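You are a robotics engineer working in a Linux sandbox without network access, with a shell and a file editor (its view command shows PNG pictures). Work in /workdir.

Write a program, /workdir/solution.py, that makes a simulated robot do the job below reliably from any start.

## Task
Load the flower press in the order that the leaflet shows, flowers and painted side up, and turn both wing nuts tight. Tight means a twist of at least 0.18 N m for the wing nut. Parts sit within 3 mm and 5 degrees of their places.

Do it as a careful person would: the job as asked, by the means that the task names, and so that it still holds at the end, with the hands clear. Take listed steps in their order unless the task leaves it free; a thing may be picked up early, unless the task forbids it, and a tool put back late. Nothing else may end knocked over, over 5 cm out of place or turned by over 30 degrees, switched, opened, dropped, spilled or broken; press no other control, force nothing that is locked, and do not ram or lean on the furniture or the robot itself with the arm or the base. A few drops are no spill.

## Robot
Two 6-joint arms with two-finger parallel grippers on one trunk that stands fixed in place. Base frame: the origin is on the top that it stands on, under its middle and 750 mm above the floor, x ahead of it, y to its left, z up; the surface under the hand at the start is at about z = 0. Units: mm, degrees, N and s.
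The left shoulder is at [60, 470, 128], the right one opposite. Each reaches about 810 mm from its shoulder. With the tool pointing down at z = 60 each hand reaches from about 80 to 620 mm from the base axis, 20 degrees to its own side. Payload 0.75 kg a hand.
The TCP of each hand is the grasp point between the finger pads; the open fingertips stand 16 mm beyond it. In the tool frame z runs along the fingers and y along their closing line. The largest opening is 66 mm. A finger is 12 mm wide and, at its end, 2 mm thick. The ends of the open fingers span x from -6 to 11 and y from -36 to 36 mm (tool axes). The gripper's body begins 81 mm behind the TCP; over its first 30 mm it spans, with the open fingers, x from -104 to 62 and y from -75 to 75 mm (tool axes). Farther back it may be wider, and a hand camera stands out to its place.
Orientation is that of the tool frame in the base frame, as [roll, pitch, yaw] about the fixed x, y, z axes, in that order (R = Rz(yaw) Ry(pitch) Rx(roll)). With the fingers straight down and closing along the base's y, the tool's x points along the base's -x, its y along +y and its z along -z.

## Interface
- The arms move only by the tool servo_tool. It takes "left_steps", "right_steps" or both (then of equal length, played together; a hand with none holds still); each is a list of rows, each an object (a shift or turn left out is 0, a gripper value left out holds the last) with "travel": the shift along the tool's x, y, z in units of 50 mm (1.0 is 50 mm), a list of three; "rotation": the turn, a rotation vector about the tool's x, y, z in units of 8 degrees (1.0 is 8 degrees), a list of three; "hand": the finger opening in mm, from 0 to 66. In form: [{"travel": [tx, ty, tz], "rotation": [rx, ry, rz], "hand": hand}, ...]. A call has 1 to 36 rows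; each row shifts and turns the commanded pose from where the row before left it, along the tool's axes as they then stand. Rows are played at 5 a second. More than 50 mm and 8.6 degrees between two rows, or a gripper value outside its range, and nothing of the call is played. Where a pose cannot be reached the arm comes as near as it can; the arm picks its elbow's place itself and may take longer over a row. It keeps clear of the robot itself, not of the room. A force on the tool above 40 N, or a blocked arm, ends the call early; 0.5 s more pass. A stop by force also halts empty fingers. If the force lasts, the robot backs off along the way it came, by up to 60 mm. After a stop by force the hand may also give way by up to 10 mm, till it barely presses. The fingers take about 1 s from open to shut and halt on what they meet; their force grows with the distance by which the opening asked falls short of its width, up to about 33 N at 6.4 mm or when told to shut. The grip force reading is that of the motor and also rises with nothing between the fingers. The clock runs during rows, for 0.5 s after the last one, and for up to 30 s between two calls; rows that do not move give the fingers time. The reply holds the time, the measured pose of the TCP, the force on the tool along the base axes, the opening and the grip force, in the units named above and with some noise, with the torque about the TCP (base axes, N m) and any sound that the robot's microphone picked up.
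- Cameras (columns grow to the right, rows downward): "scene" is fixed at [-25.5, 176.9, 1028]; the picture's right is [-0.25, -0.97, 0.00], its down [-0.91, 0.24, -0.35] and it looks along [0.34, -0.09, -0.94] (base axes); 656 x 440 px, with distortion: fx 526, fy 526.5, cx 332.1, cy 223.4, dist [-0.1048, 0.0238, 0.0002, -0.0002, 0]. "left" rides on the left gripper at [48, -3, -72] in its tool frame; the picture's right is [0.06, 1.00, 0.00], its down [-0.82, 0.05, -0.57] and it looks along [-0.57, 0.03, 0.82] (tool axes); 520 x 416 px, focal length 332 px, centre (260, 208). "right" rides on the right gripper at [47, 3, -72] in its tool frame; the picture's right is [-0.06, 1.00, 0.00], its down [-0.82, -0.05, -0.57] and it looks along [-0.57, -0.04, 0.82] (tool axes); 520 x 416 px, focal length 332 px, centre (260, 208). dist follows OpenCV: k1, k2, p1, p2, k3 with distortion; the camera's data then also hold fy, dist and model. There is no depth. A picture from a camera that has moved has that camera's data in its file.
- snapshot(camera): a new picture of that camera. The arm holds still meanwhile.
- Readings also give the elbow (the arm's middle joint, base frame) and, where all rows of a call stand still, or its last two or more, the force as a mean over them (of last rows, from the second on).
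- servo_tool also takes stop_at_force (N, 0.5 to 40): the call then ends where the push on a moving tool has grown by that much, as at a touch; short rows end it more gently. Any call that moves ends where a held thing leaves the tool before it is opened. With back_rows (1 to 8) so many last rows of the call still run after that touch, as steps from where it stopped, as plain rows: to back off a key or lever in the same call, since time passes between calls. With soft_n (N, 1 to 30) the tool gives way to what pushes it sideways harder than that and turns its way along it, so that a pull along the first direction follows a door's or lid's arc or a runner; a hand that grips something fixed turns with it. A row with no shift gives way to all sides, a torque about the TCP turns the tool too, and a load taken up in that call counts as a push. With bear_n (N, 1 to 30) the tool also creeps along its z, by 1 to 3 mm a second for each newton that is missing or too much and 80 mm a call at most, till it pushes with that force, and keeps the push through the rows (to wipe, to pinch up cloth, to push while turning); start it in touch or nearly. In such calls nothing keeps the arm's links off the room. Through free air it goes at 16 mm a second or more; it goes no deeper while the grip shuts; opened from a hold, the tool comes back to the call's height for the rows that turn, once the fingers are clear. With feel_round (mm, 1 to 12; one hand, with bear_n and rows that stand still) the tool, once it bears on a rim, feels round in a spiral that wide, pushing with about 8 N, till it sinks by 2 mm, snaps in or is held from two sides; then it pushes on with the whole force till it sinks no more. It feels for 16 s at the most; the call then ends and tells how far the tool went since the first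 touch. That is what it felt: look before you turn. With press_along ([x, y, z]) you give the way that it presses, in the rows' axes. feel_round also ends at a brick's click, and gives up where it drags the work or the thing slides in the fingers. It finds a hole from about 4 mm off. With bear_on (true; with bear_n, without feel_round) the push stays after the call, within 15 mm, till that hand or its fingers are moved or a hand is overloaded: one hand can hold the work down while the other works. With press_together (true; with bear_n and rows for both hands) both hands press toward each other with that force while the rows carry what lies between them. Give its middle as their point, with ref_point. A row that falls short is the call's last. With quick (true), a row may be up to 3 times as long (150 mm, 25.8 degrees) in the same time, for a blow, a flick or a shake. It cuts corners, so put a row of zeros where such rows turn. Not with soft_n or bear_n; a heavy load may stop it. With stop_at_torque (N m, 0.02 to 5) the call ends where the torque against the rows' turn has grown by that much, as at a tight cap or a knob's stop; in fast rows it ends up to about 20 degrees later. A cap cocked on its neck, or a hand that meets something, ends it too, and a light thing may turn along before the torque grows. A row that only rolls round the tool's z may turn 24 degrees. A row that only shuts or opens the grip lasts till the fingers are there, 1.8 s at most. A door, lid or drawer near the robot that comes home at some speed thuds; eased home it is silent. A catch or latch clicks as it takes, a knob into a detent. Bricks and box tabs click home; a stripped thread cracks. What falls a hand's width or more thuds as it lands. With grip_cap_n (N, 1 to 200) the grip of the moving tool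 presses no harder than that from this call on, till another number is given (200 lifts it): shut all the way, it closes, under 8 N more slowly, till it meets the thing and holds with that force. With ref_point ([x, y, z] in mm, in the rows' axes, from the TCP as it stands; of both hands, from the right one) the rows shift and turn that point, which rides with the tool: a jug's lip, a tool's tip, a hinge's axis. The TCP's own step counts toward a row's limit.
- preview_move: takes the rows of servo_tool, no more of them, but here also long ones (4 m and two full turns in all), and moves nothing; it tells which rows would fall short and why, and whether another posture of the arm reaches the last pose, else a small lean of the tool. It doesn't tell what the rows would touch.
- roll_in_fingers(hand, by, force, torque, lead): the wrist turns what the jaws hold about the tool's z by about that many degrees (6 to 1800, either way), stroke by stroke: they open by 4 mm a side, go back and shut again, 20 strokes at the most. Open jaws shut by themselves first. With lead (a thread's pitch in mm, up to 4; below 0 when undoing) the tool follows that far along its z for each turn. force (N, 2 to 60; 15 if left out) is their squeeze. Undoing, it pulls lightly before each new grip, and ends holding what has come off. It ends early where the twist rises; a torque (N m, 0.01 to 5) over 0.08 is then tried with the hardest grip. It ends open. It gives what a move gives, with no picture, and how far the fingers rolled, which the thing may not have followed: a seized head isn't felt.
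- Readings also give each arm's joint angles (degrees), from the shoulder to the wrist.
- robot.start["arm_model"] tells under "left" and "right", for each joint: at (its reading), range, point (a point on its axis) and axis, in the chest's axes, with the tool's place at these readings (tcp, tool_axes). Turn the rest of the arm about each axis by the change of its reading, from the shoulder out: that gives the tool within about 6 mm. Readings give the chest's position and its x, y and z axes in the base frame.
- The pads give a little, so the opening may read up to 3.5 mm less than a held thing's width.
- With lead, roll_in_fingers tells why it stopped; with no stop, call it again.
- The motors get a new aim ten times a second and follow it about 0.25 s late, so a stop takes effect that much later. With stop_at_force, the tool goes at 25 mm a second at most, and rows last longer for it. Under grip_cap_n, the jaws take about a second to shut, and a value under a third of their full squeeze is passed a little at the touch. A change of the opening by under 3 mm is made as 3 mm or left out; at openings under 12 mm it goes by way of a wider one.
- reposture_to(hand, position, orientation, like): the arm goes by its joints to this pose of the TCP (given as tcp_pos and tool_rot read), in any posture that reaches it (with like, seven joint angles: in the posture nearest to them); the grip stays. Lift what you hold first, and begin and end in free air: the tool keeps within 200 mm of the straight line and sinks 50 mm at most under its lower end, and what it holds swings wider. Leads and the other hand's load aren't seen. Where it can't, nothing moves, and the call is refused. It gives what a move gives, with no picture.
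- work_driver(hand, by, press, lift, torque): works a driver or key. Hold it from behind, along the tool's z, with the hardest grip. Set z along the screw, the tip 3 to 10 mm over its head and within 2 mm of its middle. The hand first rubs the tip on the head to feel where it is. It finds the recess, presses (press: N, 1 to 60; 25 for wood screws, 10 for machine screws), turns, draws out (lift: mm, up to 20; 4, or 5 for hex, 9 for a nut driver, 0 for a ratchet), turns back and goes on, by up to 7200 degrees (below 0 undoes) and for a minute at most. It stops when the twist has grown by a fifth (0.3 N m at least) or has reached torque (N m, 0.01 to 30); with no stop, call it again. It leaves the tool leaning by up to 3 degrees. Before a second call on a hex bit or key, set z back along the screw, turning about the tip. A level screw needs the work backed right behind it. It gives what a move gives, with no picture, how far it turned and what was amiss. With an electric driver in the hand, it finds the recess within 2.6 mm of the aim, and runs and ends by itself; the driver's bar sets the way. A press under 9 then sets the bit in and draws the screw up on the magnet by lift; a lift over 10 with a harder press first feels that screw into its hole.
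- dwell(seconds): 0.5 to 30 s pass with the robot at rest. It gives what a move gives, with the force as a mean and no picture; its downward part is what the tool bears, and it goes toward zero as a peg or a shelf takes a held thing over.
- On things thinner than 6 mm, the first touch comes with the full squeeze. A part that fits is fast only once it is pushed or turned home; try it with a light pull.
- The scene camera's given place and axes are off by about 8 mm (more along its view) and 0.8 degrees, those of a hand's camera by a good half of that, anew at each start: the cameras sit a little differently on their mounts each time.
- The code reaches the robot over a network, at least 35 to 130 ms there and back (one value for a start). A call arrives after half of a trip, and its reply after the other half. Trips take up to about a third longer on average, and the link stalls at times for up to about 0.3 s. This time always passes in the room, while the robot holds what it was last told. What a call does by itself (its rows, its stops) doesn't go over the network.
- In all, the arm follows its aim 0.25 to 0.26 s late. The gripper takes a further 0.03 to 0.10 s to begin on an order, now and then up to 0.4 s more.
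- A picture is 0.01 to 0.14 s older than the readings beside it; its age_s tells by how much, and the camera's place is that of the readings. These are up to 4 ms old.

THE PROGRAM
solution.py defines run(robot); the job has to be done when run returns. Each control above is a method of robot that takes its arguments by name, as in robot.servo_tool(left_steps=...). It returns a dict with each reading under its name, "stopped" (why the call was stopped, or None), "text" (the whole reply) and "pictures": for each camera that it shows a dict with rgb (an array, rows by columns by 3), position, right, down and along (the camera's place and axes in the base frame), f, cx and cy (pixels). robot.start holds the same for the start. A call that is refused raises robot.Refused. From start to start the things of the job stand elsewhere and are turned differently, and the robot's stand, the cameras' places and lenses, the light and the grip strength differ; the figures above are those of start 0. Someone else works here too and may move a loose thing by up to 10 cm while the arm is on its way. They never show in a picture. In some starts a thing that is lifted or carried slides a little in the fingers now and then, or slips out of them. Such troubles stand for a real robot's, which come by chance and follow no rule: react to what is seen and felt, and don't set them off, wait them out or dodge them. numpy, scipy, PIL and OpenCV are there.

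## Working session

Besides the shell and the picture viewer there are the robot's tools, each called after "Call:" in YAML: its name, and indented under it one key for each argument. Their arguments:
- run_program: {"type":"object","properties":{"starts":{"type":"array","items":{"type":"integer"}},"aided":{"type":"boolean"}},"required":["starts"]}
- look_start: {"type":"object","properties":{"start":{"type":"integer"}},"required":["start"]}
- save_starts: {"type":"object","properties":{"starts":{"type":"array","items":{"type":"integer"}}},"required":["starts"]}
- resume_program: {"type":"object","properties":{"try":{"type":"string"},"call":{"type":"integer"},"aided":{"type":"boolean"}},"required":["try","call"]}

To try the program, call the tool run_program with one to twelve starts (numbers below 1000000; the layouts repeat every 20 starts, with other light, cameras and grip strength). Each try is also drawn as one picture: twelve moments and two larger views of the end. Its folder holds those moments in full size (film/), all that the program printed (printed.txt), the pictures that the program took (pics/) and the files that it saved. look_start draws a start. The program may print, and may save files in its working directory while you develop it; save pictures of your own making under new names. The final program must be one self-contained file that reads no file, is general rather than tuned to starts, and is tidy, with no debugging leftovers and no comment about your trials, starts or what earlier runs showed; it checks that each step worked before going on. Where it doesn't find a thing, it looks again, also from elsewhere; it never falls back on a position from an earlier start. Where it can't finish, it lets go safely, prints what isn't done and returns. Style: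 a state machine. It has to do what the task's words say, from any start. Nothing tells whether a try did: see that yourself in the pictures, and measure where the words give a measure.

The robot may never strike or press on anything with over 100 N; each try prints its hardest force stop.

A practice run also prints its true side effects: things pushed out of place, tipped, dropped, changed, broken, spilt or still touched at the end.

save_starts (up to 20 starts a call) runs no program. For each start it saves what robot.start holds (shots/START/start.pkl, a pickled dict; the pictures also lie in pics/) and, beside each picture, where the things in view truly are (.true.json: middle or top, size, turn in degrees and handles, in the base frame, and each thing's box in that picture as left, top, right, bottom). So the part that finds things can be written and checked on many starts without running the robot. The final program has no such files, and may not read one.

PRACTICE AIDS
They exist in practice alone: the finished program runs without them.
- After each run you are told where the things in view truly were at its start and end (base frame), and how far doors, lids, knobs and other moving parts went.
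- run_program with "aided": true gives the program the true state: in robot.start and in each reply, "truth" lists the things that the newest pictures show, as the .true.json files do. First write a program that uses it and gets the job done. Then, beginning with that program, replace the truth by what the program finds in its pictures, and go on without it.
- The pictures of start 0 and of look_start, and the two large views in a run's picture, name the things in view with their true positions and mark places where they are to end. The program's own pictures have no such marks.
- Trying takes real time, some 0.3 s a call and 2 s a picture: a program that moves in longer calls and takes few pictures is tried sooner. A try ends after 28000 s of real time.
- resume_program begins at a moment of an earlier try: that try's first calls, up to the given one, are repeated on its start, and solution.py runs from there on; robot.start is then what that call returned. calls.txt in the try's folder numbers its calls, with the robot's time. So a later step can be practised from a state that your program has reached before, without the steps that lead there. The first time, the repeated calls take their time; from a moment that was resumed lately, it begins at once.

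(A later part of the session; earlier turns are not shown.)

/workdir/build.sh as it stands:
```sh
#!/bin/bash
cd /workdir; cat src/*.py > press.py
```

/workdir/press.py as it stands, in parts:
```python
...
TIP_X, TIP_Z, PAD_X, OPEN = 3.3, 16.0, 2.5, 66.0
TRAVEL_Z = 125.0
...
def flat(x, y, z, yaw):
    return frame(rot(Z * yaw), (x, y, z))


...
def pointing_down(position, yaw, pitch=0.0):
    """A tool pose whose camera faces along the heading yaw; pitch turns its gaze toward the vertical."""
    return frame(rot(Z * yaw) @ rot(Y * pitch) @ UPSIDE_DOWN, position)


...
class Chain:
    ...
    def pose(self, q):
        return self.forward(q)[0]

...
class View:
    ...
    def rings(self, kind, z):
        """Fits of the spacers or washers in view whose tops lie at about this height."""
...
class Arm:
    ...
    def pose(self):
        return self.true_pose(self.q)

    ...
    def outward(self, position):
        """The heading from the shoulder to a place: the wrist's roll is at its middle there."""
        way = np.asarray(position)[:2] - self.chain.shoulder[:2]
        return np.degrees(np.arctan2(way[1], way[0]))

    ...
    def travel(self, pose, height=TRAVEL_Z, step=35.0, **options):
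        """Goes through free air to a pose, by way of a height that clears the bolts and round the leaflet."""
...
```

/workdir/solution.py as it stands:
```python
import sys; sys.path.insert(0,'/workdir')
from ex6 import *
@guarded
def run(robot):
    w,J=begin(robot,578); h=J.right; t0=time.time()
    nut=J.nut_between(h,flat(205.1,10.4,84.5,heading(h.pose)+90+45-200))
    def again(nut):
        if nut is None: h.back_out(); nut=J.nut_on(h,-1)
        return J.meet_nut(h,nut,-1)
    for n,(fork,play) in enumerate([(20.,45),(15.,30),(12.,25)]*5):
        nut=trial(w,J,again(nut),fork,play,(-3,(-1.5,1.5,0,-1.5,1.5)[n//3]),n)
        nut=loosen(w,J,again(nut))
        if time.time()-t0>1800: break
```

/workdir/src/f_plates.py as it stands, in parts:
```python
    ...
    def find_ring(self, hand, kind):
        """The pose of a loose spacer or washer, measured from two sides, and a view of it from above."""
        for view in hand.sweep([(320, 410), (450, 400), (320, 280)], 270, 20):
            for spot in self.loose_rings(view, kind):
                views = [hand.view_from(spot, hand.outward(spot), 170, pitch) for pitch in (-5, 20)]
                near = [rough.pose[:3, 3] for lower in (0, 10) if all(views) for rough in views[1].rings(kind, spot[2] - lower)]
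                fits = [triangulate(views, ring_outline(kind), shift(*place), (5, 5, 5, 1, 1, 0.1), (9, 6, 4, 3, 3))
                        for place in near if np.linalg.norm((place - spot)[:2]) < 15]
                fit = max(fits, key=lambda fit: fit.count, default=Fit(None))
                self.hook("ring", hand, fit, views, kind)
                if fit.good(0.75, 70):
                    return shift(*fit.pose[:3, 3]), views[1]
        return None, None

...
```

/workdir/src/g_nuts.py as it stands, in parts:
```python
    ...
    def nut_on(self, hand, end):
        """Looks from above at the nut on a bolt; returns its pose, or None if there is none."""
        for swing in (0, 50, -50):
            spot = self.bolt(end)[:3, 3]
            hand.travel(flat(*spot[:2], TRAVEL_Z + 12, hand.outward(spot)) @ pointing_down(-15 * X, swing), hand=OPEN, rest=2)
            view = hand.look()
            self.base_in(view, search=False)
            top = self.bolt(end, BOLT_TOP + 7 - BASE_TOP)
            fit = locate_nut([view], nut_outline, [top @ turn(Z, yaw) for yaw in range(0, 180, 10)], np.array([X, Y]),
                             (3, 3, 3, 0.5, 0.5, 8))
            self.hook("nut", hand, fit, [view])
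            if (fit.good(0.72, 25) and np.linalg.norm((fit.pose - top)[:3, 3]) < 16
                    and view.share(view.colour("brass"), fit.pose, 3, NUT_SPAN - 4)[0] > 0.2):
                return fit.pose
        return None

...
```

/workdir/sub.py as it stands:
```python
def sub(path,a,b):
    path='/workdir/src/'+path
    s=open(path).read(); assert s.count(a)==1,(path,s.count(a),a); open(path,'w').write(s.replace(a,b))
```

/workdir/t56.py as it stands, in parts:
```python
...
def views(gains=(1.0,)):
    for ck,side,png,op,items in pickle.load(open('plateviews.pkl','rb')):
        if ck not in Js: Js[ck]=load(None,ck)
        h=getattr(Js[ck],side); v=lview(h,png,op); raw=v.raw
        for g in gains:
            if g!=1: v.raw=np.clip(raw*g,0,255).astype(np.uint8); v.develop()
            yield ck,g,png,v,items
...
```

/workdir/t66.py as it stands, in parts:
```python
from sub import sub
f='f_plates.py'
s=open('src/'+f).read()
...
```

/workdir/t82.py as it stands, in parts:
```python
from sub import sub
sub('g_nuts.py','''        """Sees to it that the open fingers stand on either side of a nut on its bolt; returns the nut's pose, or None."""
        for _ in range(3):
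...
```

```bash
cd /workdir && python3 - <<'E'
from sub import sub
sub('f_plates.py','''                near = [rough.pose[:3, 3] for lower in (0, 10) if all(views) for rough in views[1].rings(kind, spot[2] - lower)]
''','''                near = [rough.pose[:3, 3] for lower in (0, 10) if all(views)
                        for rough in views[1].rings(kind, spot[2] - lower)]
''')
sub('g_nuts.py','''            hand.travel(flat(*spot[:2], TRAVEL_Z + 12, hand.outward(spot)) @ pointing_down(-15 * X, swing), hand=OPEN, rest=2)
''','''            above = flat(*spot[:2], TRAVEL_Z + 12, hand.outward(spot))
            hand.travel(above @ pointing_down(-15 * X, swing), hand=OPEN, rest=2)
''')
E
./build.sh && python3 final.py && python3 -c "import solution" && cp solution.py old/solution_059.py && grep -n "hook\|# dev\|open(\|pickle\|truth" solution.py
```

```text
unused in outline {'eye'}
undefined set()
long [] lines 2036
```

Call:
run_program:
  starts: [200,201,202,203,204,205,206,207,208,209,210,211]

```text
start 200: the program ran to its end; ended at 1414 s after 766 calls; force stops 0; side effects: none; picture: runs/059_start200/film.png
truly, at the start (base frame, mm): flower press base middle [343.0, -36.0, 41.0], turned 4.0 degrees; corrugated card middle [241.0, 291.0, 16.0], turned -84.0 degrees; lavender blotter middle [395.0, -220.0, 16.0], turned -91.0 degrees; corrugated card middle [315.0, 297.0, 16.0], turned -85.0 degrees; fern blotter middle [245.0, -220.0, 16.0], turned -90.0 degrees; corrugated card middle [391.0, 304.0, 16.0], turned -86.0 degrees; daisy blotter middle [319.0, -220.0, 16.0], turned -89.0 degrees; corrugated card middle [464.0, 310.0, 16.0], turned -87.0 degrees; painted top board middle [469.0, -220.0, 19.0], turned -90.0 degrees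; bobbin spacer middle [344.0, 447.0, 12.0], turned -91.0 degrees; bobbin spacer middle [390.0, 429.0, 12.0], turned 105.0 degrees; wing nut middle [549.0, -217.0, 6.0], turned 83.0 degrees; blotter tray middle [357.0, -255.0, 9.0], turned -90.0 degrees; card tray middle [350.0, 335.0, 7.0], turned -85.0 degrees; press leaflet middle [630.0, 50.0, 133.0], turned -90.0 degrees
truly, at the end (base frame, mm): flower press base middle [344.0, -34.0, 41.0], turned 4.0 degrees; corrugated card middle [344.0, -35.0, 18.0], turned 3.0 degrees; lavender blotter middle [344.0, -34.0, 22.0], turned -177.0 degrees; corrugated card middle [345.0, -35.0, 26.0], turned 4.0 degrees; fern blotter middle [344.0, -34.0, 30.0], turned -176.0 degrees; corrugated card middle [345.0, -35.0, 34.0], turned 4.0 degrees; daisy blotter middle [344.0, -35.0, 38.0], turned -176.0 degrees; corrugated card middle [345.0, -35.0, 42.0], turned 4.0 degrees; painted top board middle [343.0, -35.0, 49.0], turned -176.0 degrees; bobbin spacer middle [276.0, -39.0, 60.0], turned -20.0 degrees; washer middle [276.0, -39.0, 68.0], turned -136.0 degrees; bobbin spacer middle [411.0, -30.0, 60.0], turned 117.0 degrees; washer middle [411.0, -30.0, 68.0], turned -86.0 degrees; wing nut middle [276.0, -39.0, 79.0], turned -116.0 degrees; wing nut middle [411.0, -30.0, 79.0], turned -118.0 degrees; blotter tray middle [357.0, -257.0, 9.0], turned -90.0 degrees
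The card is in its place.
The lavender is in its place.
The card is in its place.
The fern is in its place.
The card is in its place.
The daisy is in its place.
The card is in its place.
The board is in its place.
The spacer is in its place.
The spacer is in its place.
The washer is in its place.
The washer is in its place.
The nut is in its place.
The nut is in its place.
The near nut is tight: the wrist reads 0.50 N m.
The far nut is tight: the wrist reads 0.51 N m.
The near nut is tight: the wrist reads 0.45 N m.
The press is loaded and tight.

start 201: the program ran to its end; ended at 1367 s after 734 calls; force stops 0; side effects: none; picture: runs/059_start201/film.png
truly, at the start (base frame, mm): flower press base middle [374.0, -65.0, 41.0], turned -160.0 degrees; corrugated card middle [222.0, 215.0, 16.0], turned -89.0 degrees; lavender blotter middle [389.0, -293.0, 16.0], turned -91.0 degrees; corrugated card middle [296.0, 214.0, 16.0], turned -90.0 degrees; fern blotter middle [239.0, -293.0, 16.0], turned -90.0 degrees; corrugated card middle [372.0, 214.0, 16.0], turned -91.0 degrees; daisy blotter middle [313.0, -293.0, 16.0], turned -89.0 degrees; corrugated card middle [446.0, 213.0, 16.0], turned -92.0 degrees; painted top board middle [463.0, -293.0, 19.0], turned -90.0 degrees; bobbin spacer middle [386.0, 401.0, 7.0], turned 44.0 degrees; washer middle [241.0, -423.0, 15.0], turned -90.0 degrees; bobbin spacer middle [310.0, 334.0, 12.0], turned -9.0 degrees; washer middle [296.0, -423.0, 15.0], turned -90.0 degrees; wing nut middle [349.0, -449.0, 12.0], turned 108.0 degrees; wing nut middle [501.0, -470.0, 9.0], turned 156.0 degrees; card tray middle [334.0, 249.0, 7.0], turned -91.0 degrees
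truly, at the end (base frame, mm): flower press base middle [370.0, -66.0, 41.0], turned -160.0 degrees; corrugated card middle [371.0, -66.0, 18.0], turned 19.0 degrees; lavender blotter middle [371.0, -65.0, 22.0], turned -161.0 degrees; corrugated card middle [371.0, -66.0, 26.0], turned 20.0 degrees; fern blotter middle [371.0, -66.0, 30.0], turned -161.0 degrees; corrugated card middle [371.0, -66.0, 34.0], turned 20.0 degrees; daisy blotter middle [370.0, -67.0, 38.0], turned -160.0 degrees; corrugated card middle [371.0, -66.0, 42.0], turned 19.0 degrees; painted top board middle [370.0, -66.0, 49.0], turned -161.0 degrees; bobbin spacer middle [434.0, -44.0, 60.0], turned 131.0 degrees; washer middle [306.0, -88.0, 68.0], turned -159.0 degrees; bobbin spacer middle [306.0, -88.0, 60.0], turned 42.0 degrees; washer middle [434.0, -43.0, 68.0], turned -23.0 degrees; wing nut middle [306.0, -89.0, 79.0], turned -101.0 degrees; wing nut middle [434.0, -43.0, 79.0], turned -94.0 degrees; card tray middle [334.0, 249.0, 7.0], turned -90.0 degrees
The card is in its place.
The lavender is in its place.
The card is in its place.
The fern is in its place.
The card is in its place.
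The daisy is in its place.
The card is in its place.
The board is in its place.
The spacer is in its place.
The spacer is in its place.
The washer is in its place.
The washer is in its place.
The nut is in its place.
The nut is in its place.
The near nut is tight: the wrist reads 0.45 N m.
The far nut is tight: the wrist reads 0.47 N m.
The near nut is tight: the wrist reads 0.47 N m.
The press is loaded and tight.

start 202: the program ran to its end; ended at 1534 s after 827 calls; force stops 0; side effects: none; picture: runs/059_start202/film.png
truly, at the start (base frame, mm): flower press base middle [304.0, 21.0, 41.0], turned -134.0 degrees; corrugated card middle [245.0, 320.0, 16.0], turned -89.0 degrees; lavender blotter middle [395.0, -220.0, 16.0], turned -91.0 degrees; corrugated card middle [319.0, 320.0, 16.0], turned -89.0 degrees; fern blotter middle [245.0, -220.0, 16.0], turned -90.0 degrees; corrugated card middle [395.0, 320.0, 16.0], turned -91.0 degrees; daisy blotter middle [319.0, -220.0, 16.0], turned -89.0 degrees; corrugated card middle [469.0, 320.0, 16.0], turned -91.0 degrees; painted top board middle [469.0, -220.0, 19.0], turned -90.0 degrees; bobbin spacer middle [297.0, 450.0, 12.0], turned -90.0 degrees; washer middle [247.0, -350.0, 15.0], turned -90.0 degrees; washer middle [302.0, -350.0, 15.0], turned -90.0 degrees; wing nut middle [406.0, -367.0, 12.0], turned 71.0 degrees; wing nut middle [509.0, -419.0, 6.0], turned -5.0 degrees; blotter tray middle [357.0, -255.0, 9.0], turned -90.0 degrees; card tray middle [357.0, 355.0, 7.0], turned -90.0 degrees
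truly, at the end (base frame, mm): flower press base middle [305.0, 16.0, 41.0], turned -132.0 degrees; corrugated card middle [306.0, 16.0, 18.0], turned 48.0 degrees; lavender blotter middle [305.0, 17.0, 22.0], turned -132.0 degrees; corrugated card middle [305.0, 15.0, 26.0], turned 48.0 degrees; fern blotter middle [305.0, 17.0, 30.0], turned -132.0 degrees; corrugated card middle [305.0, 16.0, 34.0], turned 48.0 degrees; daisy blotter middle [306.0, 17.0, 38.0], turned -132.0 degrees; corrugated card middle [306.0, 16.0, 42.0], turned 47.0 degrees; painted top board middle [305.0, 16.0, 49.0], turned -132.0 degrees; bobbin spacer middle [351.0, 67.0, 60.0], turned -65.0 degrees; washer middle [351.0, 67.0, 68.0], turned -110.0 degrees; bobbin spacer middle [260.0, -35.0, 60.0], turned -23.0 degrees; washer middle [260.0, -35.0, 68.0], turned -68.0 degrees; wing nut middle [351.0, 66.0, 79.0], turned -61.0 degrees; wing nut middle [259.0, -34.0, 79.0], turned -68.0 degrees; blotter tray middle [357.0, -258.0, 9.0], turned -90.0 degrees
The card is in its place.
The lavender is in its place.
The card is in its place.
The fern is in its place.
The card is in its place.
The daisy is in its place.
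The card is in its place.
The board is in its place.
The spacer is in its place.
The spacer is in its place.
The washer is in its place.
The washer is in its place.
The nut is in its place.
The nut is in its place.
The near nut is tight: the wrist reads 0.48 N m.
The far nut is tight: the wrist reads 0.47 N m.
The near nut is tight: the wrist reads 0.46 N m.
The press is loaded and tight.

start 203: the program ran to its end; ended at 1339 s after 731 calls; force stops 0; side effects: none; picture: runs/059_start203/film.png
truly, at the start (base frame, mm): flower press base middle [294.0, -68.0, 41.0], turned 74.0 degrees; corrugated card middle [245.0, 220.0, 16.0], turned -89.0 degrees; lavender blotter middle [395.0, -320.0, 16.0], turned -91.0 degrees; corrugated card middle [319.0, 220.0, 16.0], turned -90.0 degrees; fern blotter middle [245.0, -320.0, 16.0], turned -90.0 degrees; corrugated card middle [395.0, 220.0, 16.0], turned -91.0 degrees; daisy blotter middle [319.0, -320.0, 16.0], turned -89.0 degrees; corrugated card middle [469.0, 220.0, 16.0], turned -92.0 degrees; painted top board middle [469.0, -320.0, 19.0], turned -90.0 degrees; bobbin spacer middle [465.0, 400.0, 7.0], turned -47.0 degrees; washer middle [247.0, -450.0, 15.0], turned -90.0 degrees; bobbin spacer middle [386.0, 370.0, 12.0], turned -90.0 degrees; washer middle [302.0, -450.0, 15.0], turned -90.0 degrees; wing nut middle [340.0, -445.0, 12.0], turned 135.0 degrees; wing nut middle [533.0, -335.0, 6.0], turned 9.0 degrees; blotter tray middle [357.0, -355.0, 9.0], turned -90.0 degrees
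truly, at the end (base frame, mm): flower press base middle [288.0, -61.0, 41.0], turned 74.0 degrees; corrugated card middle [289.0, -60.0, 18.0], turned 74.0 degrees; lavender blotter middle [287.0, -59.0, 22.0], turned -106.0 degrees; corrugated card middle [289.0, -60.0, 26.0], turned 74.0 degrees; fern blotter middle [289.0, -60.0, 30.0], turned -106.0 degrees; corrugated card middle [289.0, -61.0, 34.0], turned 74.0 degrees; daisy blotter middle [287.0, -61.0, 38.0], turned -106.0 degrees; corrugated card middle [288.0, -60.0, 42.0], turned 74.0 degrees; painted top board middle [288.0, -61.0, 49.0], turned -107.0 degrees; bobbin spacer middle [268.0, -126.0, 60.0], turned 95.0 degrees; washer middle [268.0, -126.0, 68.0], turned 52.0 degrees; bobbin spacer middle [307.0, 4.0, 60.0], turned 78.0 degrees; washer middle [306.0, 4.0, 68.0], turned -23.0 degrees; wing nut middle [269.0, -126.0, 79.0], turned -47.0 degrees; wing nut middle [306.0, 5.0, 79.0], turned -52.0 degrees; card tray middle [357.0, 256.0, 7.0], turned -90.0 degrees
The card is in its place.
The lavender is in its place.
The card is in its place.
The fern is in its place.
The card is in its place.
The daisy is in its place.
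The card is in its place.
The board is in its place.
The spacer is in its place.
The spacer is in its place.
The washer is in its place.
The washer is in its place.
The nut is in its place.
The nut is in its place.
The near nut is tight: the wrist reads 0.45 N m.
The far nut is tight: the wrist reads 0.58 N m.
The near nut is tight: the wrist reads 0.48 N m.
The press is loaded and tight.

start 204: the program ran to its end; ended at 1854 s after 1076 calls; force stops 0; side effects: press nut on the floor; picture: runs/059_start204/film.png
truly, at the start (base frame, mm): flower press base middle [277.0, 19.0, 41.0], turned -30.0 degrees; corrugated card middle [247.0, 286.0, 16.0], turned -86.0 degrees; lavender blotter middle [392.0, -258.0, 16.0], turned -91.0 degrees; corrugated card middle [321.0, 289.0, 16.0], turned -87.0 degrees; fern blotter middle [242.0, -258.0, 16.0], turned -90.0 degrees; corrugated card middle [397.0, 292.0, 16.0], turned -88.0 degrees; daisy blotter middle [316.0, -258.0, 16.0], turned -89.0 degrees; corrugated card middle [470.0, 296.0, 16.0], turned -89.0 degrees; painted top board middle [466.0, -257.0, 19.0], turned -90.0 degrees; bobbin spacer middle [293.0, 418.0, 12.0], turned -88.0 degrees; washer middle [245.0, -388.0, 15.0], turned -90.0 degrees; bobbin spacer middle [377.0, 435.0, 12.0], turned 113.0 degrees; washer middle [300.0, -388.0, 15.0], turned -90.0 degrees; wing nut middle [402.0, -389.0, 12.0], turned -28.0 degrees; wing nut middle [551.0, -210.0, 6.0], turned 99.0 degrees; blotter tray middle [355.0, -293.0, 9.0], turned -90.0 degrees
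truly, at the end (base frame, mm): flower press base middle [268.0, 12.0, 41.0], turned -10.0 degrees; corrugated card middle [269.0, 11.0, 18.0], turned -10.0 degrees; lavender blotter middle [269.0, 12.0, 22.0], turned 170.0 degrees; corrugated card middle [269.0, 11.0, 26.0], turned -10.0 degrees; fern blotter middle [268.0, 12.0, 30.0], turned 170.0 degrees; corrugated card middle [269.0, 11.0, 34.0], turned -10.0 degrees; daisy blotter middle [270.0, 12.0, 37.0], turned 170.0 degrees; corrugated card middle [269.0, 10.0, 41.0], turned -10.0 degrees; painted top board middle [270.0, 12.0, 48.0], turned 170.0 degrees; bobbin spacer middle [335.0, -1.0, 60.0], turned -30.0 degrees; washer middle [334.0, 0.0, 67.0], turned -170.0 degrees; bobbin spacer middle [201.0, 23.0, 60.0], turned 57.0 degrees; washer middle [201.0, 24.0, 67.0], turned -123.0 degrees; wing nut middle [335.0, 0.0, 85.0], turned -100.0 degrees; blotter tray middle [354.0, -295.0, 9.0], turned -90.0 degrees; card tray middle [356.0, 327.0, 7.0], turned -87.0 degrees
The card is in its place.
The lavender is in its place.
The card is in its place.
The fern is in its place.
The card is in its place.
The daisy is in its place.
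The card is in its place.
The board is in its place.
The spacer is in its place.
The spacer is in its place.
The washer is in its place.
The washer is in its place.
The nut is in its place.
pass_nut: the hands do not line up
fetch_nut: no loose wing nut is to be seen
fetch_nut: no loose wing nut is to be seen
fetch_nut: no loose wing nut is to be seen
fetch_nut: no loose wing nut is to be seen
fetch_nut: no loose wing nut is to be seen
Not done: fit a nut, tighten a nut, tighten a nut, tighten a nut, put the press back

start 205: the program ran to its end; ended at 1182 s after 684 calls; force stops 0; side effects: none; picture: runs/059_start205/film.png
truly, at the start (base frame, mm): flower press base middle [285.0, 87.0, 41.0], turned -153.0 degrees; corrugated card middle [229.0, 323.0, 16.0], turned -92.0 degrees; lavender blotter middle [395.0, -220.0, 16.0], turned -91.0 degrees; corrugated card middle [303.0, 318.0, 16.0], turned -93.0 degrees; fern blotter middle [245.0, -220.0, 16.0], turned -90.0 degrees; corrugated card middle [379.0, 313.0, 16.0], turned -94.0 degrees; daisy blotter middle [319.0, -220.0, 16.0], turned -89.0 degrees; corrugated card middle [453.0, 308.0, 16.0], turned -95.0 degrees; painted top board middle [469.0, -220.0, 19.0], turned -90.0 degrees; bobbin spacer middle [290.0, 449.0, 12.0], turned -94.0 degrees; washer middle [247.0, -350.0, 15.0], turned -90.0 degrees; bobbin spacer middle [401.0, 465.0, 12.0], turned -4.0 degrees; washer middle [302.0, -350.0, 15.0], turned -90.0 degrees; wing nut middle [377.0, -348.0, 15.0], turned -10.0 degrees; wing nut middle [466.0, -346.0, 12.0], turned -90.0 degrees; blotter tray middle [357.0, -255.0, 9.0], turned -90.0 degrees
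truly, at the end (base frame, mm): flower press base middle [283.0, 81.0, 41.0], turned -153.0 degrees; corrugated card middle [284.0, 82.0, 18.0], turned 27.0 degrees; lavender blotter middle [281.0, 82.0, 22.0], turned -153.0 degrees; corrugated card middle [284.0, 81.0, 26.0], turned 27.0 degrees; fern blotter middle [283.0, 82.0, 30.0], turned -153.0 degrees; corrugated card middle [284.0, 81.0, 34.0], turned 27.0 degrees; daisy blotter middle [283.0, 82.0, 38.0], turned -153.0 degrees; corrugated card middle [284.0, 81.0, 42.0], turned 27.0 degrees; painted top board middle [283.0, 81.0, 49.0], turned -154.0 degrees; bobbin spacer middle [222.0, 51.0, 60.0], turned -43.0 degrees; washer middle [222.0, 51.0, 68.0], turned -152.0 degrees; bobbin spacer middle [343.0, 112.0, 60.0], turned -41.0 degrees; washer middle [343.0, 112.0, 68.0], turned -87.0 degrees; wing nut middle [222.0, 51.0, 79.0], turned -91.0 degrees; wing nut middle [343.0, 112.0, 79.0], turned -89.0 degrees; blotter tray middle [357.0, -256.0, 9.0], turned -90.0 degrees
The card is in its place.
The lavender is in its place.
The card is in its place.
The fern is in its place.
The card is in its place.
The daisy is in its place.
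The card is in its place.
The board is in its place.
The spacer is in its place.
The spacer is in its place.
The washer is in its place.
The washer is in its place.
The nut is in its place.
The nut is in its place.
The near nut is tight: the wrist reads 0.43 N m.
The far nut is tight: the wrist reads 0.49 N m.
The near nut is tight: the wrist reads 0.48 N m.
The press is loaded and tight.

start 206: the program ran to its end; ended at 1261 s after 724 calls; force stops 0; side effects: none; picture: runs/059_start206/film.png
truly, at the start (base frame, mm): flower press base middle [274.0, 21.0, 41.0], turned -9.0 degrees; corrugated card middle [221.0, 338.0, 16.0], turned -90.0 degrees; lavender blotter middle [390.0, -215.0, 16.0], turned -93.0 degrees; corrugated card middle [295.0, 335.0, 16.0], turned -91.0 degrees; fern blotter middle [241.0, -211.0, 16.0], turned -92.0 degrees; corrugated card middle [371.0, 333.0, 16.0], turned -92.0 degrees; daisy blotter middle [315.0, -213.0, 16.0], turned -91.0 degrees; corrugated card middle [445.0, 331.0, 16.0], turned -93.0 degrees; painted top board middle [464.0, -217.0, 19.0], turned -92.0 degrees; bobbin spacer middle [336.0, 476.0, 12.0], turned 67.0 degrees; washer middle [239.0, -341.0, 15.0], turned -92.0 degrees; bobbin spacer middle [379.0, 490.0, 12.0], turned 179.0 degrees; washer middle [294.0, -342.0, 15.0], turned -92.0 degrees; wing nut middle [369.0, -342.0, 15.0], turned -12.0 degrees; wing nut middle [556.0, -272.0, 6.0], turned -34.0 degrees; blotter tray middle [352.0, -249.0, 9.0], turned -92.0 degrees
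truly, at the end (base frame, mm): flower press base middle [278.0, -1.0, 41.0], turned -3.0 degrees; corrugated card middle [276.0, -1.0, 18.0], turned -3.0 degrees; lavender blotter middle [276.0, -1.0, 22.0], turned 177.0 degrees; corrugated card middle [276.0, -2.0, 26.0], turned -3.0 degrees; fern blotter middle [278.0, 0.0, 30.0], turned 177.0 degrees; corrugated card middle [276.0, -1.0, 34.0], turned -3.0 degrees; daisy blotter middle [277.0, 0.0, 38.0], turned 177.0 degrees; corrugated card middle [277.0, -2.0, 42.0], turned -3.0 degrees; painted top board middle [277.0, -1.0, 49.0], turned 177.0 degrees; bobbin spacer middle [345.0, -4.0, 60.0], turned 61.0 degrees; washer middle [210.0, 3.0, 68.0], turned 169.0 degrees; bobbin spacer middle [210.0, 3.0, 60.0], turned -99.0 degrees; washer middle [345.0, -4.0, 68.0], turned -51.0 degrees; wing nut middle [210.0, 3.0, 79.0], turned -117.0 degrees; wing nut middle [346.0, -4.0, 79.0], turned -116.0 degrees; blotter tray middle [351.0, -251.0, 9.0], turned -92.0 degrees
The card is in its place.
The lavender is in its place.
The card is in its place.
The fern is in its place.
The card is in its place.
The daisy is in its place.
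The card is in its place.
The board is in its place.
The spacer is in its place.
The spacer is in its place.
The washer is in its place.
The washer is in its place.
The nut is in its place.
The nut is in its place.
The near nut is tight: the wrist reads 0.45 N m.
The far nut is tight: the wrist reads 0.47 N m.
The near nut is tight: the wrist reads 0.47 N m.
The press is loaded and tight.

start 207: the program ran to its end; ended at 1529 s after 806 calls; force stops 0; side effects: none; picture: runs/059_start207/film.png
truly, at the start (base frame, mm): flower press base middle [282.0, -72.0, 41.0], turned -148.0 degrees; corrugated card middle [233.0, 221.0, 16.0], turned -90.0 degrees; lavender blotter middle [396.0, -298.0, 16.0], turned -94.0 degrees; corrugated card middle [307.0, 220.0, 16.0], turned -91.0 degrees; fern blotter middle [246.0, -290.0, 16.0], turned -93.0 degrees; corrugated card middle [383.0, 219.0, 16.0], turned -92.0 degrees; daisy blotter middle [320.0, -294.0, 16.0], turned -92.0 degrees; corrugated card middle [457.0, 217.0, 16.0], turned -93.0 degrees; painted top board middle [470.0, -302.0, 19.0], turned -93.0 degrees; bobbin spacer middle [287.0, 350.0, 12.0], turned -91.0 degrees; washer middle [242.0, -420.0, 15.0], turned -93.0 degrees; bobbin spacer middle [344.0, 340.0, 12.0], turned 164.0 degrees; washer middle [297.0, -423.0, 15.0], turned -93.0 degrees; wing nut middle [390.0, -436.0, 12.0], turned 94.0 degrees; wing nut middle [567.0, -385.0, 6.0], turned -172.0 degrees; blotter tray middle [357.0, -331.0, 9.0], turned -93.0 degrees
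truly, at the end (base frame, mm): flower press base middle [280.0, -74.0, 41.0], turned -147.0 degrees; corrugated card middle [280.0, -74.0, 18.0], turned 33.0 degrees; lavender blotter middle [280.0, -75.0, 22.0], turned -147.0 degrees; corrugated card middle [281.0, -75.0, 26.0], turned 33.0 degrees; fern blotter middle [280.0, -73.0, 30.0], turned -147.0 degrees; corrugated card middle [280.0, -75.0, 34.0], turned 33.0 degrees; daisy blotter middle [280.0, -74.0, 38.0], turned -147.0 degrees; corrugated card middle [280.0, -74.0, 42.0], turned 33.0 degrees; painted top board middle [280.0, -75.0, 49.0], turned -148.0 degrees; bobbin spacer middle [223.0, -111.0, 60.0], turned -34.0 degrees; washer middle [223.0, -112.0, 68.0], turned -81.0 degrees; bobbin spacer middle [337.0, -37.0, 60.0], turned -138.0 degrees; washer middle [337.0, -37.0, 68.0], turned -76.0 degrees; wing nut middle [337.0, -37.0, 79.0], turned -83.0 degrees; wing nut middle [223.0, -111.0, 79.0], turned -86.0 degrees; card tray middle [346.0, 257.0, 7.0], turned -91.0 degrees
The card is in its place.
The lavender is in its place.
The card is in its place.
The fern is in its place.
The card is in its place.
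The daisy is in its place.
The card is in its place.
The board is in its place.
The spacer is in its place.
The spacer is in its place.
The washer is in its place.
The washer is in its place.
The nut is in its place.
The nut is in its place.
tighten: the wrist was stopped while turning a nut
tighten: the wrist was stopped while turning a nut
The near nut is tight: the wrist reads 0.46 N m.
The far nut is tight: the wrist reads 0.53 N m.
The near nut is tight: the wrist reads 0.46 N m.
The press is loaded and tight.

start 208: the program ran to its end; ended at 1672 s after 914 calls; force stops 0; side effects: none; picture: runs/059_start208/film.png
truly, at the start (base frame, mm): flower press base middle [270.0, -50.0, 41.0], turned -148.0 degrees; corrugated card middle [227.0, 222.0, 16.0], turned -81.0 degrees; lavender blotter middle [395.0, -270.0, 16.0], turned -91.0 degrees; corrugated card middle [301.0, 232.0, 16.0], turned -82.0 degrees; fern blotter middle [245.0, -270.0, 16.0], turned -90.0 degrees; corrugated card middle [376.0, 241.0, 16.0], turned -83.0 degrees; daisy blotter middle [319.0, -270.0, 16.0], turned -89.0 degrees; corrugated card middle [449.0, 251.0, 16.0], turned -84.0 degrees; painted top board middle [469.0, -270.0, 19.0], turned -90.0 degrees; bobbin spacer middle [328.0, 390.0, 12.0], turned -39.0 degrees; washer middle [247.0, -400.0, 15.0], turned -90.0 degrees; bobbin spacer middle [332.0, 348.0, 12.0], turned -63.0 degrees; washer middle [302.0, -400.0, 15.0], turned -90.0 degrees; wing nut middle [358.0, -415.0, 12.0], turned 44.0 degrees; wing nut middle [573.0, -309.0, 6.0], turned -140.0 degrees; card tray middle [334.0, 271.0, 7.0], turned -83.0 degrees
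truly, at the end (base frame, mm): flower press base middle [266.0, -47.0, 41.0], turned -148.0 degrees; corrugated card middle [266.0, -48.0, 18.0], turned 32.0 degrees; lavender blotter middle [266.0, -46.0, 22.0], turned -148.0 degrees; corrugated card middle [266.0, -48.0, 26.0], turned 32.0 degrees; fern blotter middle [266.0, -46.0, 30.0], turned -148.0 degrees; corrugated card middle [266.0, -48.0, 34.0], turned 32.0 degrees; daisy blotter middle [266.0, -47.0, 38.0], turned -148.0 degrees; corrugated card middle [267.0, -47.0, 42.0], turned 31.0 degrees; painted top board middle [265.0, -47.0, 49.0], turned -149.0 degrees; bobbin spacer middle [324.0, -12.0, 60.0], turned 54.0 degrees; washer middle [324.0, -11.0, 68.0], turned -152.0 degrees; bobbin spacer middle [208.0, -82.0, 60.0], turned -51.0 degrees; washer middle [208.0, -82.0, 68.0], turned -16.0 degrees; wing nut middle [324.0, -11.0, 79.0], turned -78.0 degrees; wing nut middle [208.0, -82.0, 79.0], turned -89.0 degrees; card tray middle [334.0, 272.0, 7.0], turned -83.0 degrees
The card is in its place.
The lavender is in its place.
The card is in its place.
The fern is in its place.
The card is in its place.
The daisy is in its place.
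The card is in its place.
The board is in its place.
The spacer is in its place.
The spacer is in its place.
The washer is in its place.
The washer is in its place.
The nut is in its place.
fetch_nut: no loose wing nut is to be seen
fetch_nut: no loose wing nut is to be seen
The nut is in its place.
tighten: the wrist was stopped while turning a nut
The near nut is tight: the wrist reads 0.45 N m.
The far nut is tight: the wrist reads 0.43 N m.
The near nut is tight: the wrist reads 0.55 N m.
The press is loaded and tight.

start 209: the program ran to its end; ended at 1273 s after 705 calls; force stops 0; side effects: none; picture: runs/059_start209/film.png
truly, at the start (base frame, mm): flower press base middle [295.0, -61.0, 41.0], turned 151.0 degrees; corrugated card middle [243.0, 210.0, 16.0], turned -88.0 degrees; lavender blotter middle [398.0, -297.0, 16.0], turned -92.0 degrees; corrugated card middle [317.0, 210.0, 16.0], turned -89.0 degrees; fern blotter middle [248.0, -295.0, 16.0], turned -91.0 degrees; corrugated card middle [393.0, 211.0, 16.0], turned -90.0 degrees; daisy blotter middle [322.0, -296.0, 16.0], turned -90.0 degrees; corrugated card middle [467.0, 212.0, 16.0], turned -91.0 degrees; painted top board middle [472.0, -298.0, 19.0], turned -91.0 degrees; bobbin spacer middle [294.0, 340.0, 12.0], turned -89.0 degrees; washer middle [248.0, -425.0, 15.0], turned -91.0 degrees; bobbin spacer middle [374.0, 400.0, 7.0], turned 81.0 degrees; washer middle [303.0, -426.0, 15.0], turned -91.0 degrees; wing nut middle [378.0, -425.0, 15.0], turned -11.0 degrees; blotter tray middle [359.0, -331.0, 9.0], turned -91.0 degrees; card tray middle [355.0, 246.0, 7.0], turned -89.0 degrees
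truly, at the end (base frame, mm): flower press base middle [294.0, -59.0, 41.0], turned 152.0 degrees; corrugated card middle [295.0, -60.0, 18.0], turned -29.0 degrees; lavender blotter middle [295.0, -59.0, 22.0], turned 152.0 degrees; corrugated card middle [294.0, -60.0, 26.0], turned -28.0 degrees; fern blotter middle [295.0, -59.0, 30.0], turned 152.0 degrees; corrugated card middle [294.0, -60.0, 34.0], turned -28.0 degrees; daisy blotter middle [294.0, -58.0, 38.0], turned 152.0 degrees; corrugated card middle [294.0, -60.0, 42.0], turned -28.0 degrees; painted top board middle [293.0, -59.0, 49.0], turned 151.0 degrees; bobbin spacer middle [233.0, -27.0, 60.0], turned -97.0 degrees; washer middle [233.0, -27.0, 68.0], turned 150.0 degrees; bobbin spacer middle [353.0, -92.0, 60.0], turned 128.0 degrees; washer middle [353.0, -91.0, 68.0], turned -97.0 degrees; wing nut middle [234.0, -27.0, 79.0], turned -153.0 degrees; wing nut middle [354.0, -91.0, 79.0], turned -140.0 degrees; card tray middle [354.0, 246.0, 7.0], turned -89.0 degrees
The card is in its place.
The lavender is in its place.
The card is in its place.
The fern is in its place.
The card is in its place.
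The daisy is in its place.
The card is in its place.
The board is in its place.
The spacer is in its place.
The spacer is in its place.
The washer is in its place.
The washer is in its place.
The nut is in its place.
The nut is in its place.
The near nut is tight: the wrist reads 0.51 N m.
The far nut is tight: the wrist reads 0.52 N m.
The near nut is tight: the wrist reads 0.50 N m.
The press is loaded and tight.

start 210: the program ran to its end; ended at 1268 s after 715 calls; force stops 0; side effects: none; picture: runs/059_start210/film.png
truly, at the start (base frame, mm): flower press base middle [295.0, -10.0, 41.0], turned -177.0 degrees; corrugated card middle [233.0, 228.0, 16.0], turned -94.0 degrees; lavender blotter middle [395.0, -320.0, 16.0], turned -91.0 degrees; corrugated card middle [307.0, 221.0, 16.0], turned -95.0 degrees; fern blotter middle [245.0, -320.0, 16.0], turned -90.0 degrees; corrugated card middle [383.0, 213.0, 16.0], turned -96.0 degrees; daisy blotter middle [319.0, -320.0, 16.0], turned -89.0 degrees; corrugated card middle [456.0, 206.0, 16.0], turned -97.0 degrees; painted top board middle [469.0, -320.0, 19.0], turned -90.0 degrees; bobbin spacer middle [298.0, 352.0, 12.0], turned -96.0 degrees; washer middle [247.0, -450.0, 15.0], turned -90.0 degrees; bobbin spacer middle [388.0, 370.0, 12.0], turned -41.0 degrees; washer middle [302.0, -450.0, 15.0], turned -90.0 degrees; wing nut middle [377.0, -448.0, 15.0], turned -10.0 degrees; wing nut middle [609.0, -418.0, 6.0], turned 148.0 degrees; card tray middle [348.0, 252.0, 7.0], turned -96.0 degrees
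truly, at the end (base frame, mm): flower press base middle [274.0, -14.0, 41.0], turned 179.0 degrees; corrugated card middle [274.0, -15.0, 18.0], turned -1.0 degrees; lavender blotter middle [275.0, -13.0, 22.0], turned 180.0 degrees; corrugated card middle [275.0, -15.0, 26.0], turned -1.0 degrees; fern blotter middle [275.0, -13.0, 30.0], turned 179.0 degrees; corrugated card middle [273.0, -15.0, 34.0], turned 0.0 degrees; daisy blotter middle [274.0, -14.0, 38.0], turned 180.0 degrees; corrugated card middle [274.0, -15.0, 42.0], turned -1.0 degrees; painted top board middle [273.0, -14.0, 49.0], turned 178.0 degrees; bobbin spacer middle [205.0, -12.0, 60.0], turned -26.0 degrees; washer middle [341.0, -14.0, 68.0], turned -25.0 degrees; bobbin spacer middle [341.0, -15.0, 60.0], turned 50.0 degrees; washer middle [205.0, -12.0, 68.0], turned -96.0 degrees; wing nut middle [206.0, -13.0, 79.0], turned -122.0 degrees; wing nut middle [342.0, -15.0, 79.0], turned -117.0 degrees; card tray middle [351.0, 255.0, 7.0], turned -95.0 degrees
The card is in its place.
The lavender is in its place.
The card is in its place.
The fern is in its place.
The card is in its place.
The daisy is in its place.
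The card is in its place.
The board is in its place.
The spacer is in its place.
The spacer is in its place.
The washer is in its place.
The washer is in its place.
The nut is in its place.
The nut is in its place.
The near nut is tight: the wrist reads 0.47 N m.
The far nut is tight: the wrist reads 0.46 N m.
The near nut is tight: the wrist reads 0.52 N m.
The press is loaded and tight.

start 211: the program ran to its end; ended at 1250 s after 721 calls; force stops 0; side effects: none; picture: runs/059_start211/film.png
truly, at the start (base frame, mm): flower press base middle [269.0, 21.0, 41.0], turned 122.0 degrees; corrugated card middle [216.0, 313.0, 16.0], turned -93.0 degrees; lavender blotter middle [395.0, -220.0, 16.0], turned -91.0 degrees; corrugated card middle [290.0, 307.0, 16.0], turned -94.0 degrees; fern blotter middle [245.0, -220.0, 16.0], turned -90.0 degrees; corrugated card middle [365.0, 301.0, 16.0], turned -95.0 degrees; daisy blotter middle [319.0, -220.0, 16.0], turned -89.0 degrees; corrugated card middle [439.0, 295.0, 16.0], turned -96.0 degrees; painted top board middle [469.0, -220.0, 19.0], turned -90.0 degrees; bobbin spacer middle [340.0, 448.0, 12.0], turned 4.0 degrees; bobbin spacer middle [293.0, 501.0, 7.0], turned 178.0 degrees; wing nut middle [400.0, -400.0, 7.0], turned 180.0 degrees; wing nut middle [420.0, -464.0, 7.0], turned -171.0 degrees; card tray middle [330.0, 339.0, 7.0], turned -95.0 degrees; blotter tray middle [357.0, -255.0, 9.0], turned -90.0 degrees; press leaflet middle [623.0, 112.0, 133.0], turned -90.0 degrees
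truly, at the end (base frame, mm): flower press base middle [268.0, 19.0, 41.0], turned 122.0 degrees; corrugated card middle [268.0, 18.0, 18.0], turned -58.0 degrees; lavender blotter middle [269.0, 18.0, 22.0], turned 122.0 degrees; corrugated card middle [269.0, 18.0, 26.0], turned -58.0 degrees; fern blotter middle [269.0, 19.0, 30.0], turned 122.0 degrees; corrugated card middle [268.0, 18.0, 34.0], turned -58.0 degrees; daisy blotter middle [269.0, 18.0, 38.0], turned 122.0 degrees; corrugated card middle [268.0, 18.0, 42.0], turned -58.0 degrees; painted top board middle [268.0, 18.0, 49.0], turned 122.0 degrees; bobbin spacer middle [232.0, 76.0, 60.0], turned -45.0 degrees; washer middle [305.0, -38.0, 68.0], turned 119.0 degrees; bobbin spacer middle [304.0, -39.0, 60.0], turned -170.0 degrees; washer middle [232.0, 76.0, 68.0], turned -172.0 degrees; wing nut middle [232.0, 76.0, 79.0], turned 173.0 degrees; wing nut middle [305.0, -39.0, 79.0], turned -171.0 degrees; blotter tray middle [357.0, -257.0, 9.0], turned -90.0 degrees
The card is in its place.
The lavender is in its place.
The card is in its place.
The fern is in its place.
The card is in its place.
The daisy is in its place.
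The card is in its place.
The board is in its place.
The spacer is in its place.
The spacer is in its place.
The washer is in its place.
The washer is in its place.
The nut is in its place.
The nut is in its place.
The near nut is tight: the wrist reads 0.46 N m.
The far nut is tight: the wrist reads 0.42 N m.
The near nut is tight: the wrist reads 0.64 N m.
The press is loaded and tight.
```

```bash
cd /workdir; ls runs/059_start204 | head; ls runs/059_start204/pics | wc -l; head -5 runs/059_start204/calls.txt; cat pm.py; cat runs/059_start204/printed.txt
```

```text
calls.txt
film
film.png
pics
printed.txt
solution.py
788
1 3.4 s servo_tool
2 5.8 s servo_tool
3 5.9 s snapshot
4 8.6 s servo_tool
5 8.7 s snapshot
"""pm.py DIR call call ... : montage of the snapshots of those calls"""
import sys
from off import *
def pngs(d):
    rs=records(d); ps=sorted(glob.glob(d+'/pics/*.png'),key=lambda p:int(p.split('/')[-1].split('_')[0])); idx=[i for i,r in enumerate(rs,1) if r[0]=='snapshot']
    return dict(zip(idx,ps[len(ps)-len(idx):])),rs
if __name__=='__main__':
    m,rs=pngs(sys.argv[1])
    print(' '.join(m[int(a)] for a in sys.argv[2:]))
The card is in its place.
The lavender is in its place.
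The card is in its place.
The fern is in its place.
The card is in its place.
The daisy is in its place.
The card is in its place.
The board is in its place.
The spacer is in its place.
The spacer is in its place.
The washer is in its place.
The washer is in its place.
The nut is in its place.
pass_nut: the hands do not line up
fetch_nut: no loose wing nut is to be seen
fetch_nut: no loose wing nut is to be seen
fetch_nut: no loose wing nut is to be seen
fetch_nut: no loose wing nut is to be seen
fetch_nut: no loose wing nut is to be seen
Not done: fit a nut, tighten a nut, tighten a nut, tighten a nut, put the press back
```

View /workdir/runs/059_start204/film.png

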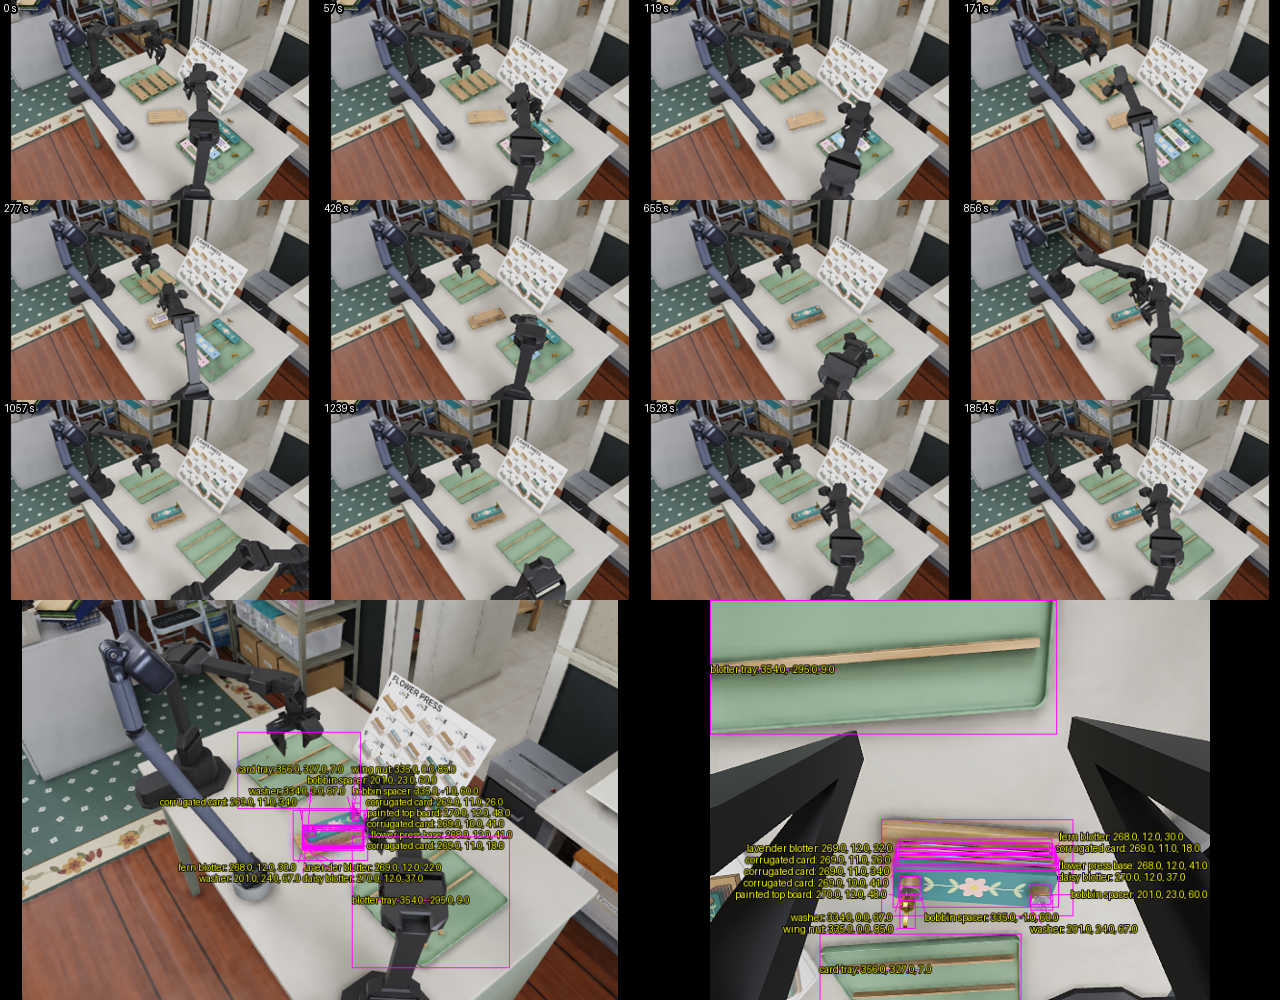

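```bash
cd /workdir && awk '$2>820 && $2<910' runs/059_start204/calls.txt | tr '\n' ';'; echo; ls runs/059_start204/pics | sed -n 1,8p; cat mont.py; python3 - <<'E'
import glob
d='runs/059_start204'
calls=[l.split() for l in open(d+'/calls.txt')]
idx=[(int(c[0]),float(c[1])) for c in calls if c[3]=='snapshot']
ps=sorted(glob.glob(d+'/pics/*.png'),key=lambda p:int(p.split('/')[-1].split('_')[0]))
ps=ps[len(ps)-len(idx):]
for (i,t),p in zip(idx,ps):
    if 820<t<910: print(i,t,p)
E
```

```text
414 822.4 s servo_tool;415 825.8 s servo_tool;416 829.1 s servo_tool;417 832.5 s servo_tool;418 832.6 s snapshot;419 834.5 s servo_tool;420 836.1 s servo_tool;421 837.7 s servo_tool;422 840.5 s servo_tool;423 840.5 s snapshot;424 848.5 s servo_tool;425 850.3 s servo_tool;426 851.9 s servo_tool;427 852.0 s snapshot;428 852.2 s snapshot;429 855.9 s servo_tool;430 859.3 s servo_tool;431 862.7 s servo_tool;432 866.1 s servo_tool;433 869.4 s servo_tool;434 870.8 s servo_tool;435 874.0 s servo_tool;436 874.1 s snapshot;437 876.1 s servo_tool;438 877.1 s servo_tool;439 879.5 s servo_tool;440 879.5 s snapshot;441 882.5 s servo_tool;442 885.8 s servo_tool;443 885.8 s snapshot;444 888.1 s servo_tool;445 888.2 s snapshot;446 891.5 s servo_tool;447 891.5 s snapshot;448 894.0 s servo_tool;449 894.0 s snapshot;450 898.4 s servo_tool;451 898.5 s snapshot;452 900.3 s servo_tool;453 903.9 s servo_tool;454 907.3 s servo_tool;455 908.6 s servo_tool;456 909.6 s servo_tool;
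000_left.json
000_left.png
000_right.json
000_right.png
000_scene.json
000_scene.png
004_left.json
004_left.png
import sys, cv2, numpy as np
def mont(files,out,cols=3,scale=1.0,crop=None,label=True):
    ims=[]
    for f in files:
        im=cv2.imread(f) if isinstance(f,str) else f
        if crop: im=im[crop[1]:crop[3],crop[0]:crop[2]]
        if scale!=1: im=cv2.resize(im,None,fx=scale,fy=scale,interpolation=cv2.INTER_CUBIC if scale>1 else cv2.INTER_AREA)
        im=im.copy()
        if label and isinstance(f,str): cv2.putText(im,f.split('/')[-1][:-4],(3,12),0,0.45,(0,0,255),1)
        ims.append(im)
    h=max(i.shape[0] for i in ims);w=max(i.shape[1] for i in ims)
    rows=(len(ims)+cols-1)//cols
    M=np.zeros((rows*h,cols*w,3),np.uint8)
    for k,i in enumerate(ims): M[k//cols*h:k//cols*h+i.shape[0],k%cols*w:k%cols*w+i.shape[1]]=i
    cv2.imwrite(out,M)
if __name__=='__main__':
    import argparse
    a=argparse.ArgumentParser();a.add_argument('f',nargs='+');a.add_argument('-o',default='v/m.png');a.add_argument('-c',type=int,default=3);a.add_argument('-s',type=float,default=1);a.add_argument('-r',type=int,nargs=4)
    a=a.parse_args();mont(a.f,a.o,a.c,a.s,a.r)
418 832.6 runs/059_start204/pics/468_left.png
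423 840.5 runs/059_start204/pics/473_left.png
427 852.0 runs/059_start204/pics/477_left.png
428 852.2 runs/059_start204/pics/478_right.png
436 874.1 runs/059_start204/pics/487_left.png
440 879.5 runs/059_start204/pics/491_left.png
443 885.8 runs/059_start204/pics/494_right.png
445 888.2 runs/059_start204/pics/496_right.png
447 891.5 runs/059_start204/pics/498_right.png
449 894.0 runs/059_start204/pics/500_right.png
451 898.5 runs/059_start204/pics/502_right.png
```

```bash
cd /workdir && cat > pn.py <<'E'
"""pn.py DIR t0 t1 : snapshots (call, time, png) of a clean run"""
import glob,sys
def snaps(d):
    calls=[l.split() for l in open(d+'/calls.txt')]
    idx=[(int(c[0]),float(c[1])) for c in calls if c[3]=='snapshot']
    ps=sorted(glob.glob(d+'/pics/*.png'),key=lambda p:int(p.split('/')[-1].split('_')[0]))
    return [(i,t,p) for (i,t),p in zip(idx,ps[len(ps)-len(idx):])]
if __name__=='__main__':
    for i,t,p in snaps(sys.argv[1]):
        if float(sys.argv[2])<t<float(sys.argv[3]): print(i,t,p)
E
python3 pn.py runs/059_start204 890 1010; awk '$2>890 && $2<960' runs/059_start204/calls.txt | tr '\n' ';'
```

```text
447 891.5 runs/059_start204/pics/498_right.png
449 894.0 runs/059_start204/pics/500_right.png
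451 898.5 runs/059_start204/pics/502_right.png
462 926.7 runs/059_start204/pics/514_left.png
467 941.4 runs/059_start204/pics/519_left.png
472 955.6 runs/059_start204/pics/525_left.png
477 969.9 runs/059_start204/pics/530_left.png
494 1005.1 runs/059_start204/pics/548_left.png
446 891.5 s servo_tool;447 891.5 s snapshot;448 894.0 s servo_tool;449 894.0 s snapshot;450 898.4 s servo_tool;451 898.5 s snapshot;452 900.3 s servo_tool;453 903.9 s servo_tool;454 907.3 s servo_tool;455 908.6 s servo_tool;456 909.6 s servo_tool;457 910.4 s servo_tool;458 916.4 s servo_tool;459 918.0 s servo_tool;460 923.6 s servo_tool;461 926.6 s servo_tool;462 926.7 s snapshot;463 931.1 s servo_tool;464 934.5 s servo_tool;465 937.9 s servo_tool;466 941.2 s servo_tool;467 941.4 s snapshot;468 945.4 s servo_tool;469 948.8 s servo_tool;470 952.1 s servo_tool;471 955.5 s servo_tool;472 955.6 s snapshot;473 959.5 s servo_tool;
```

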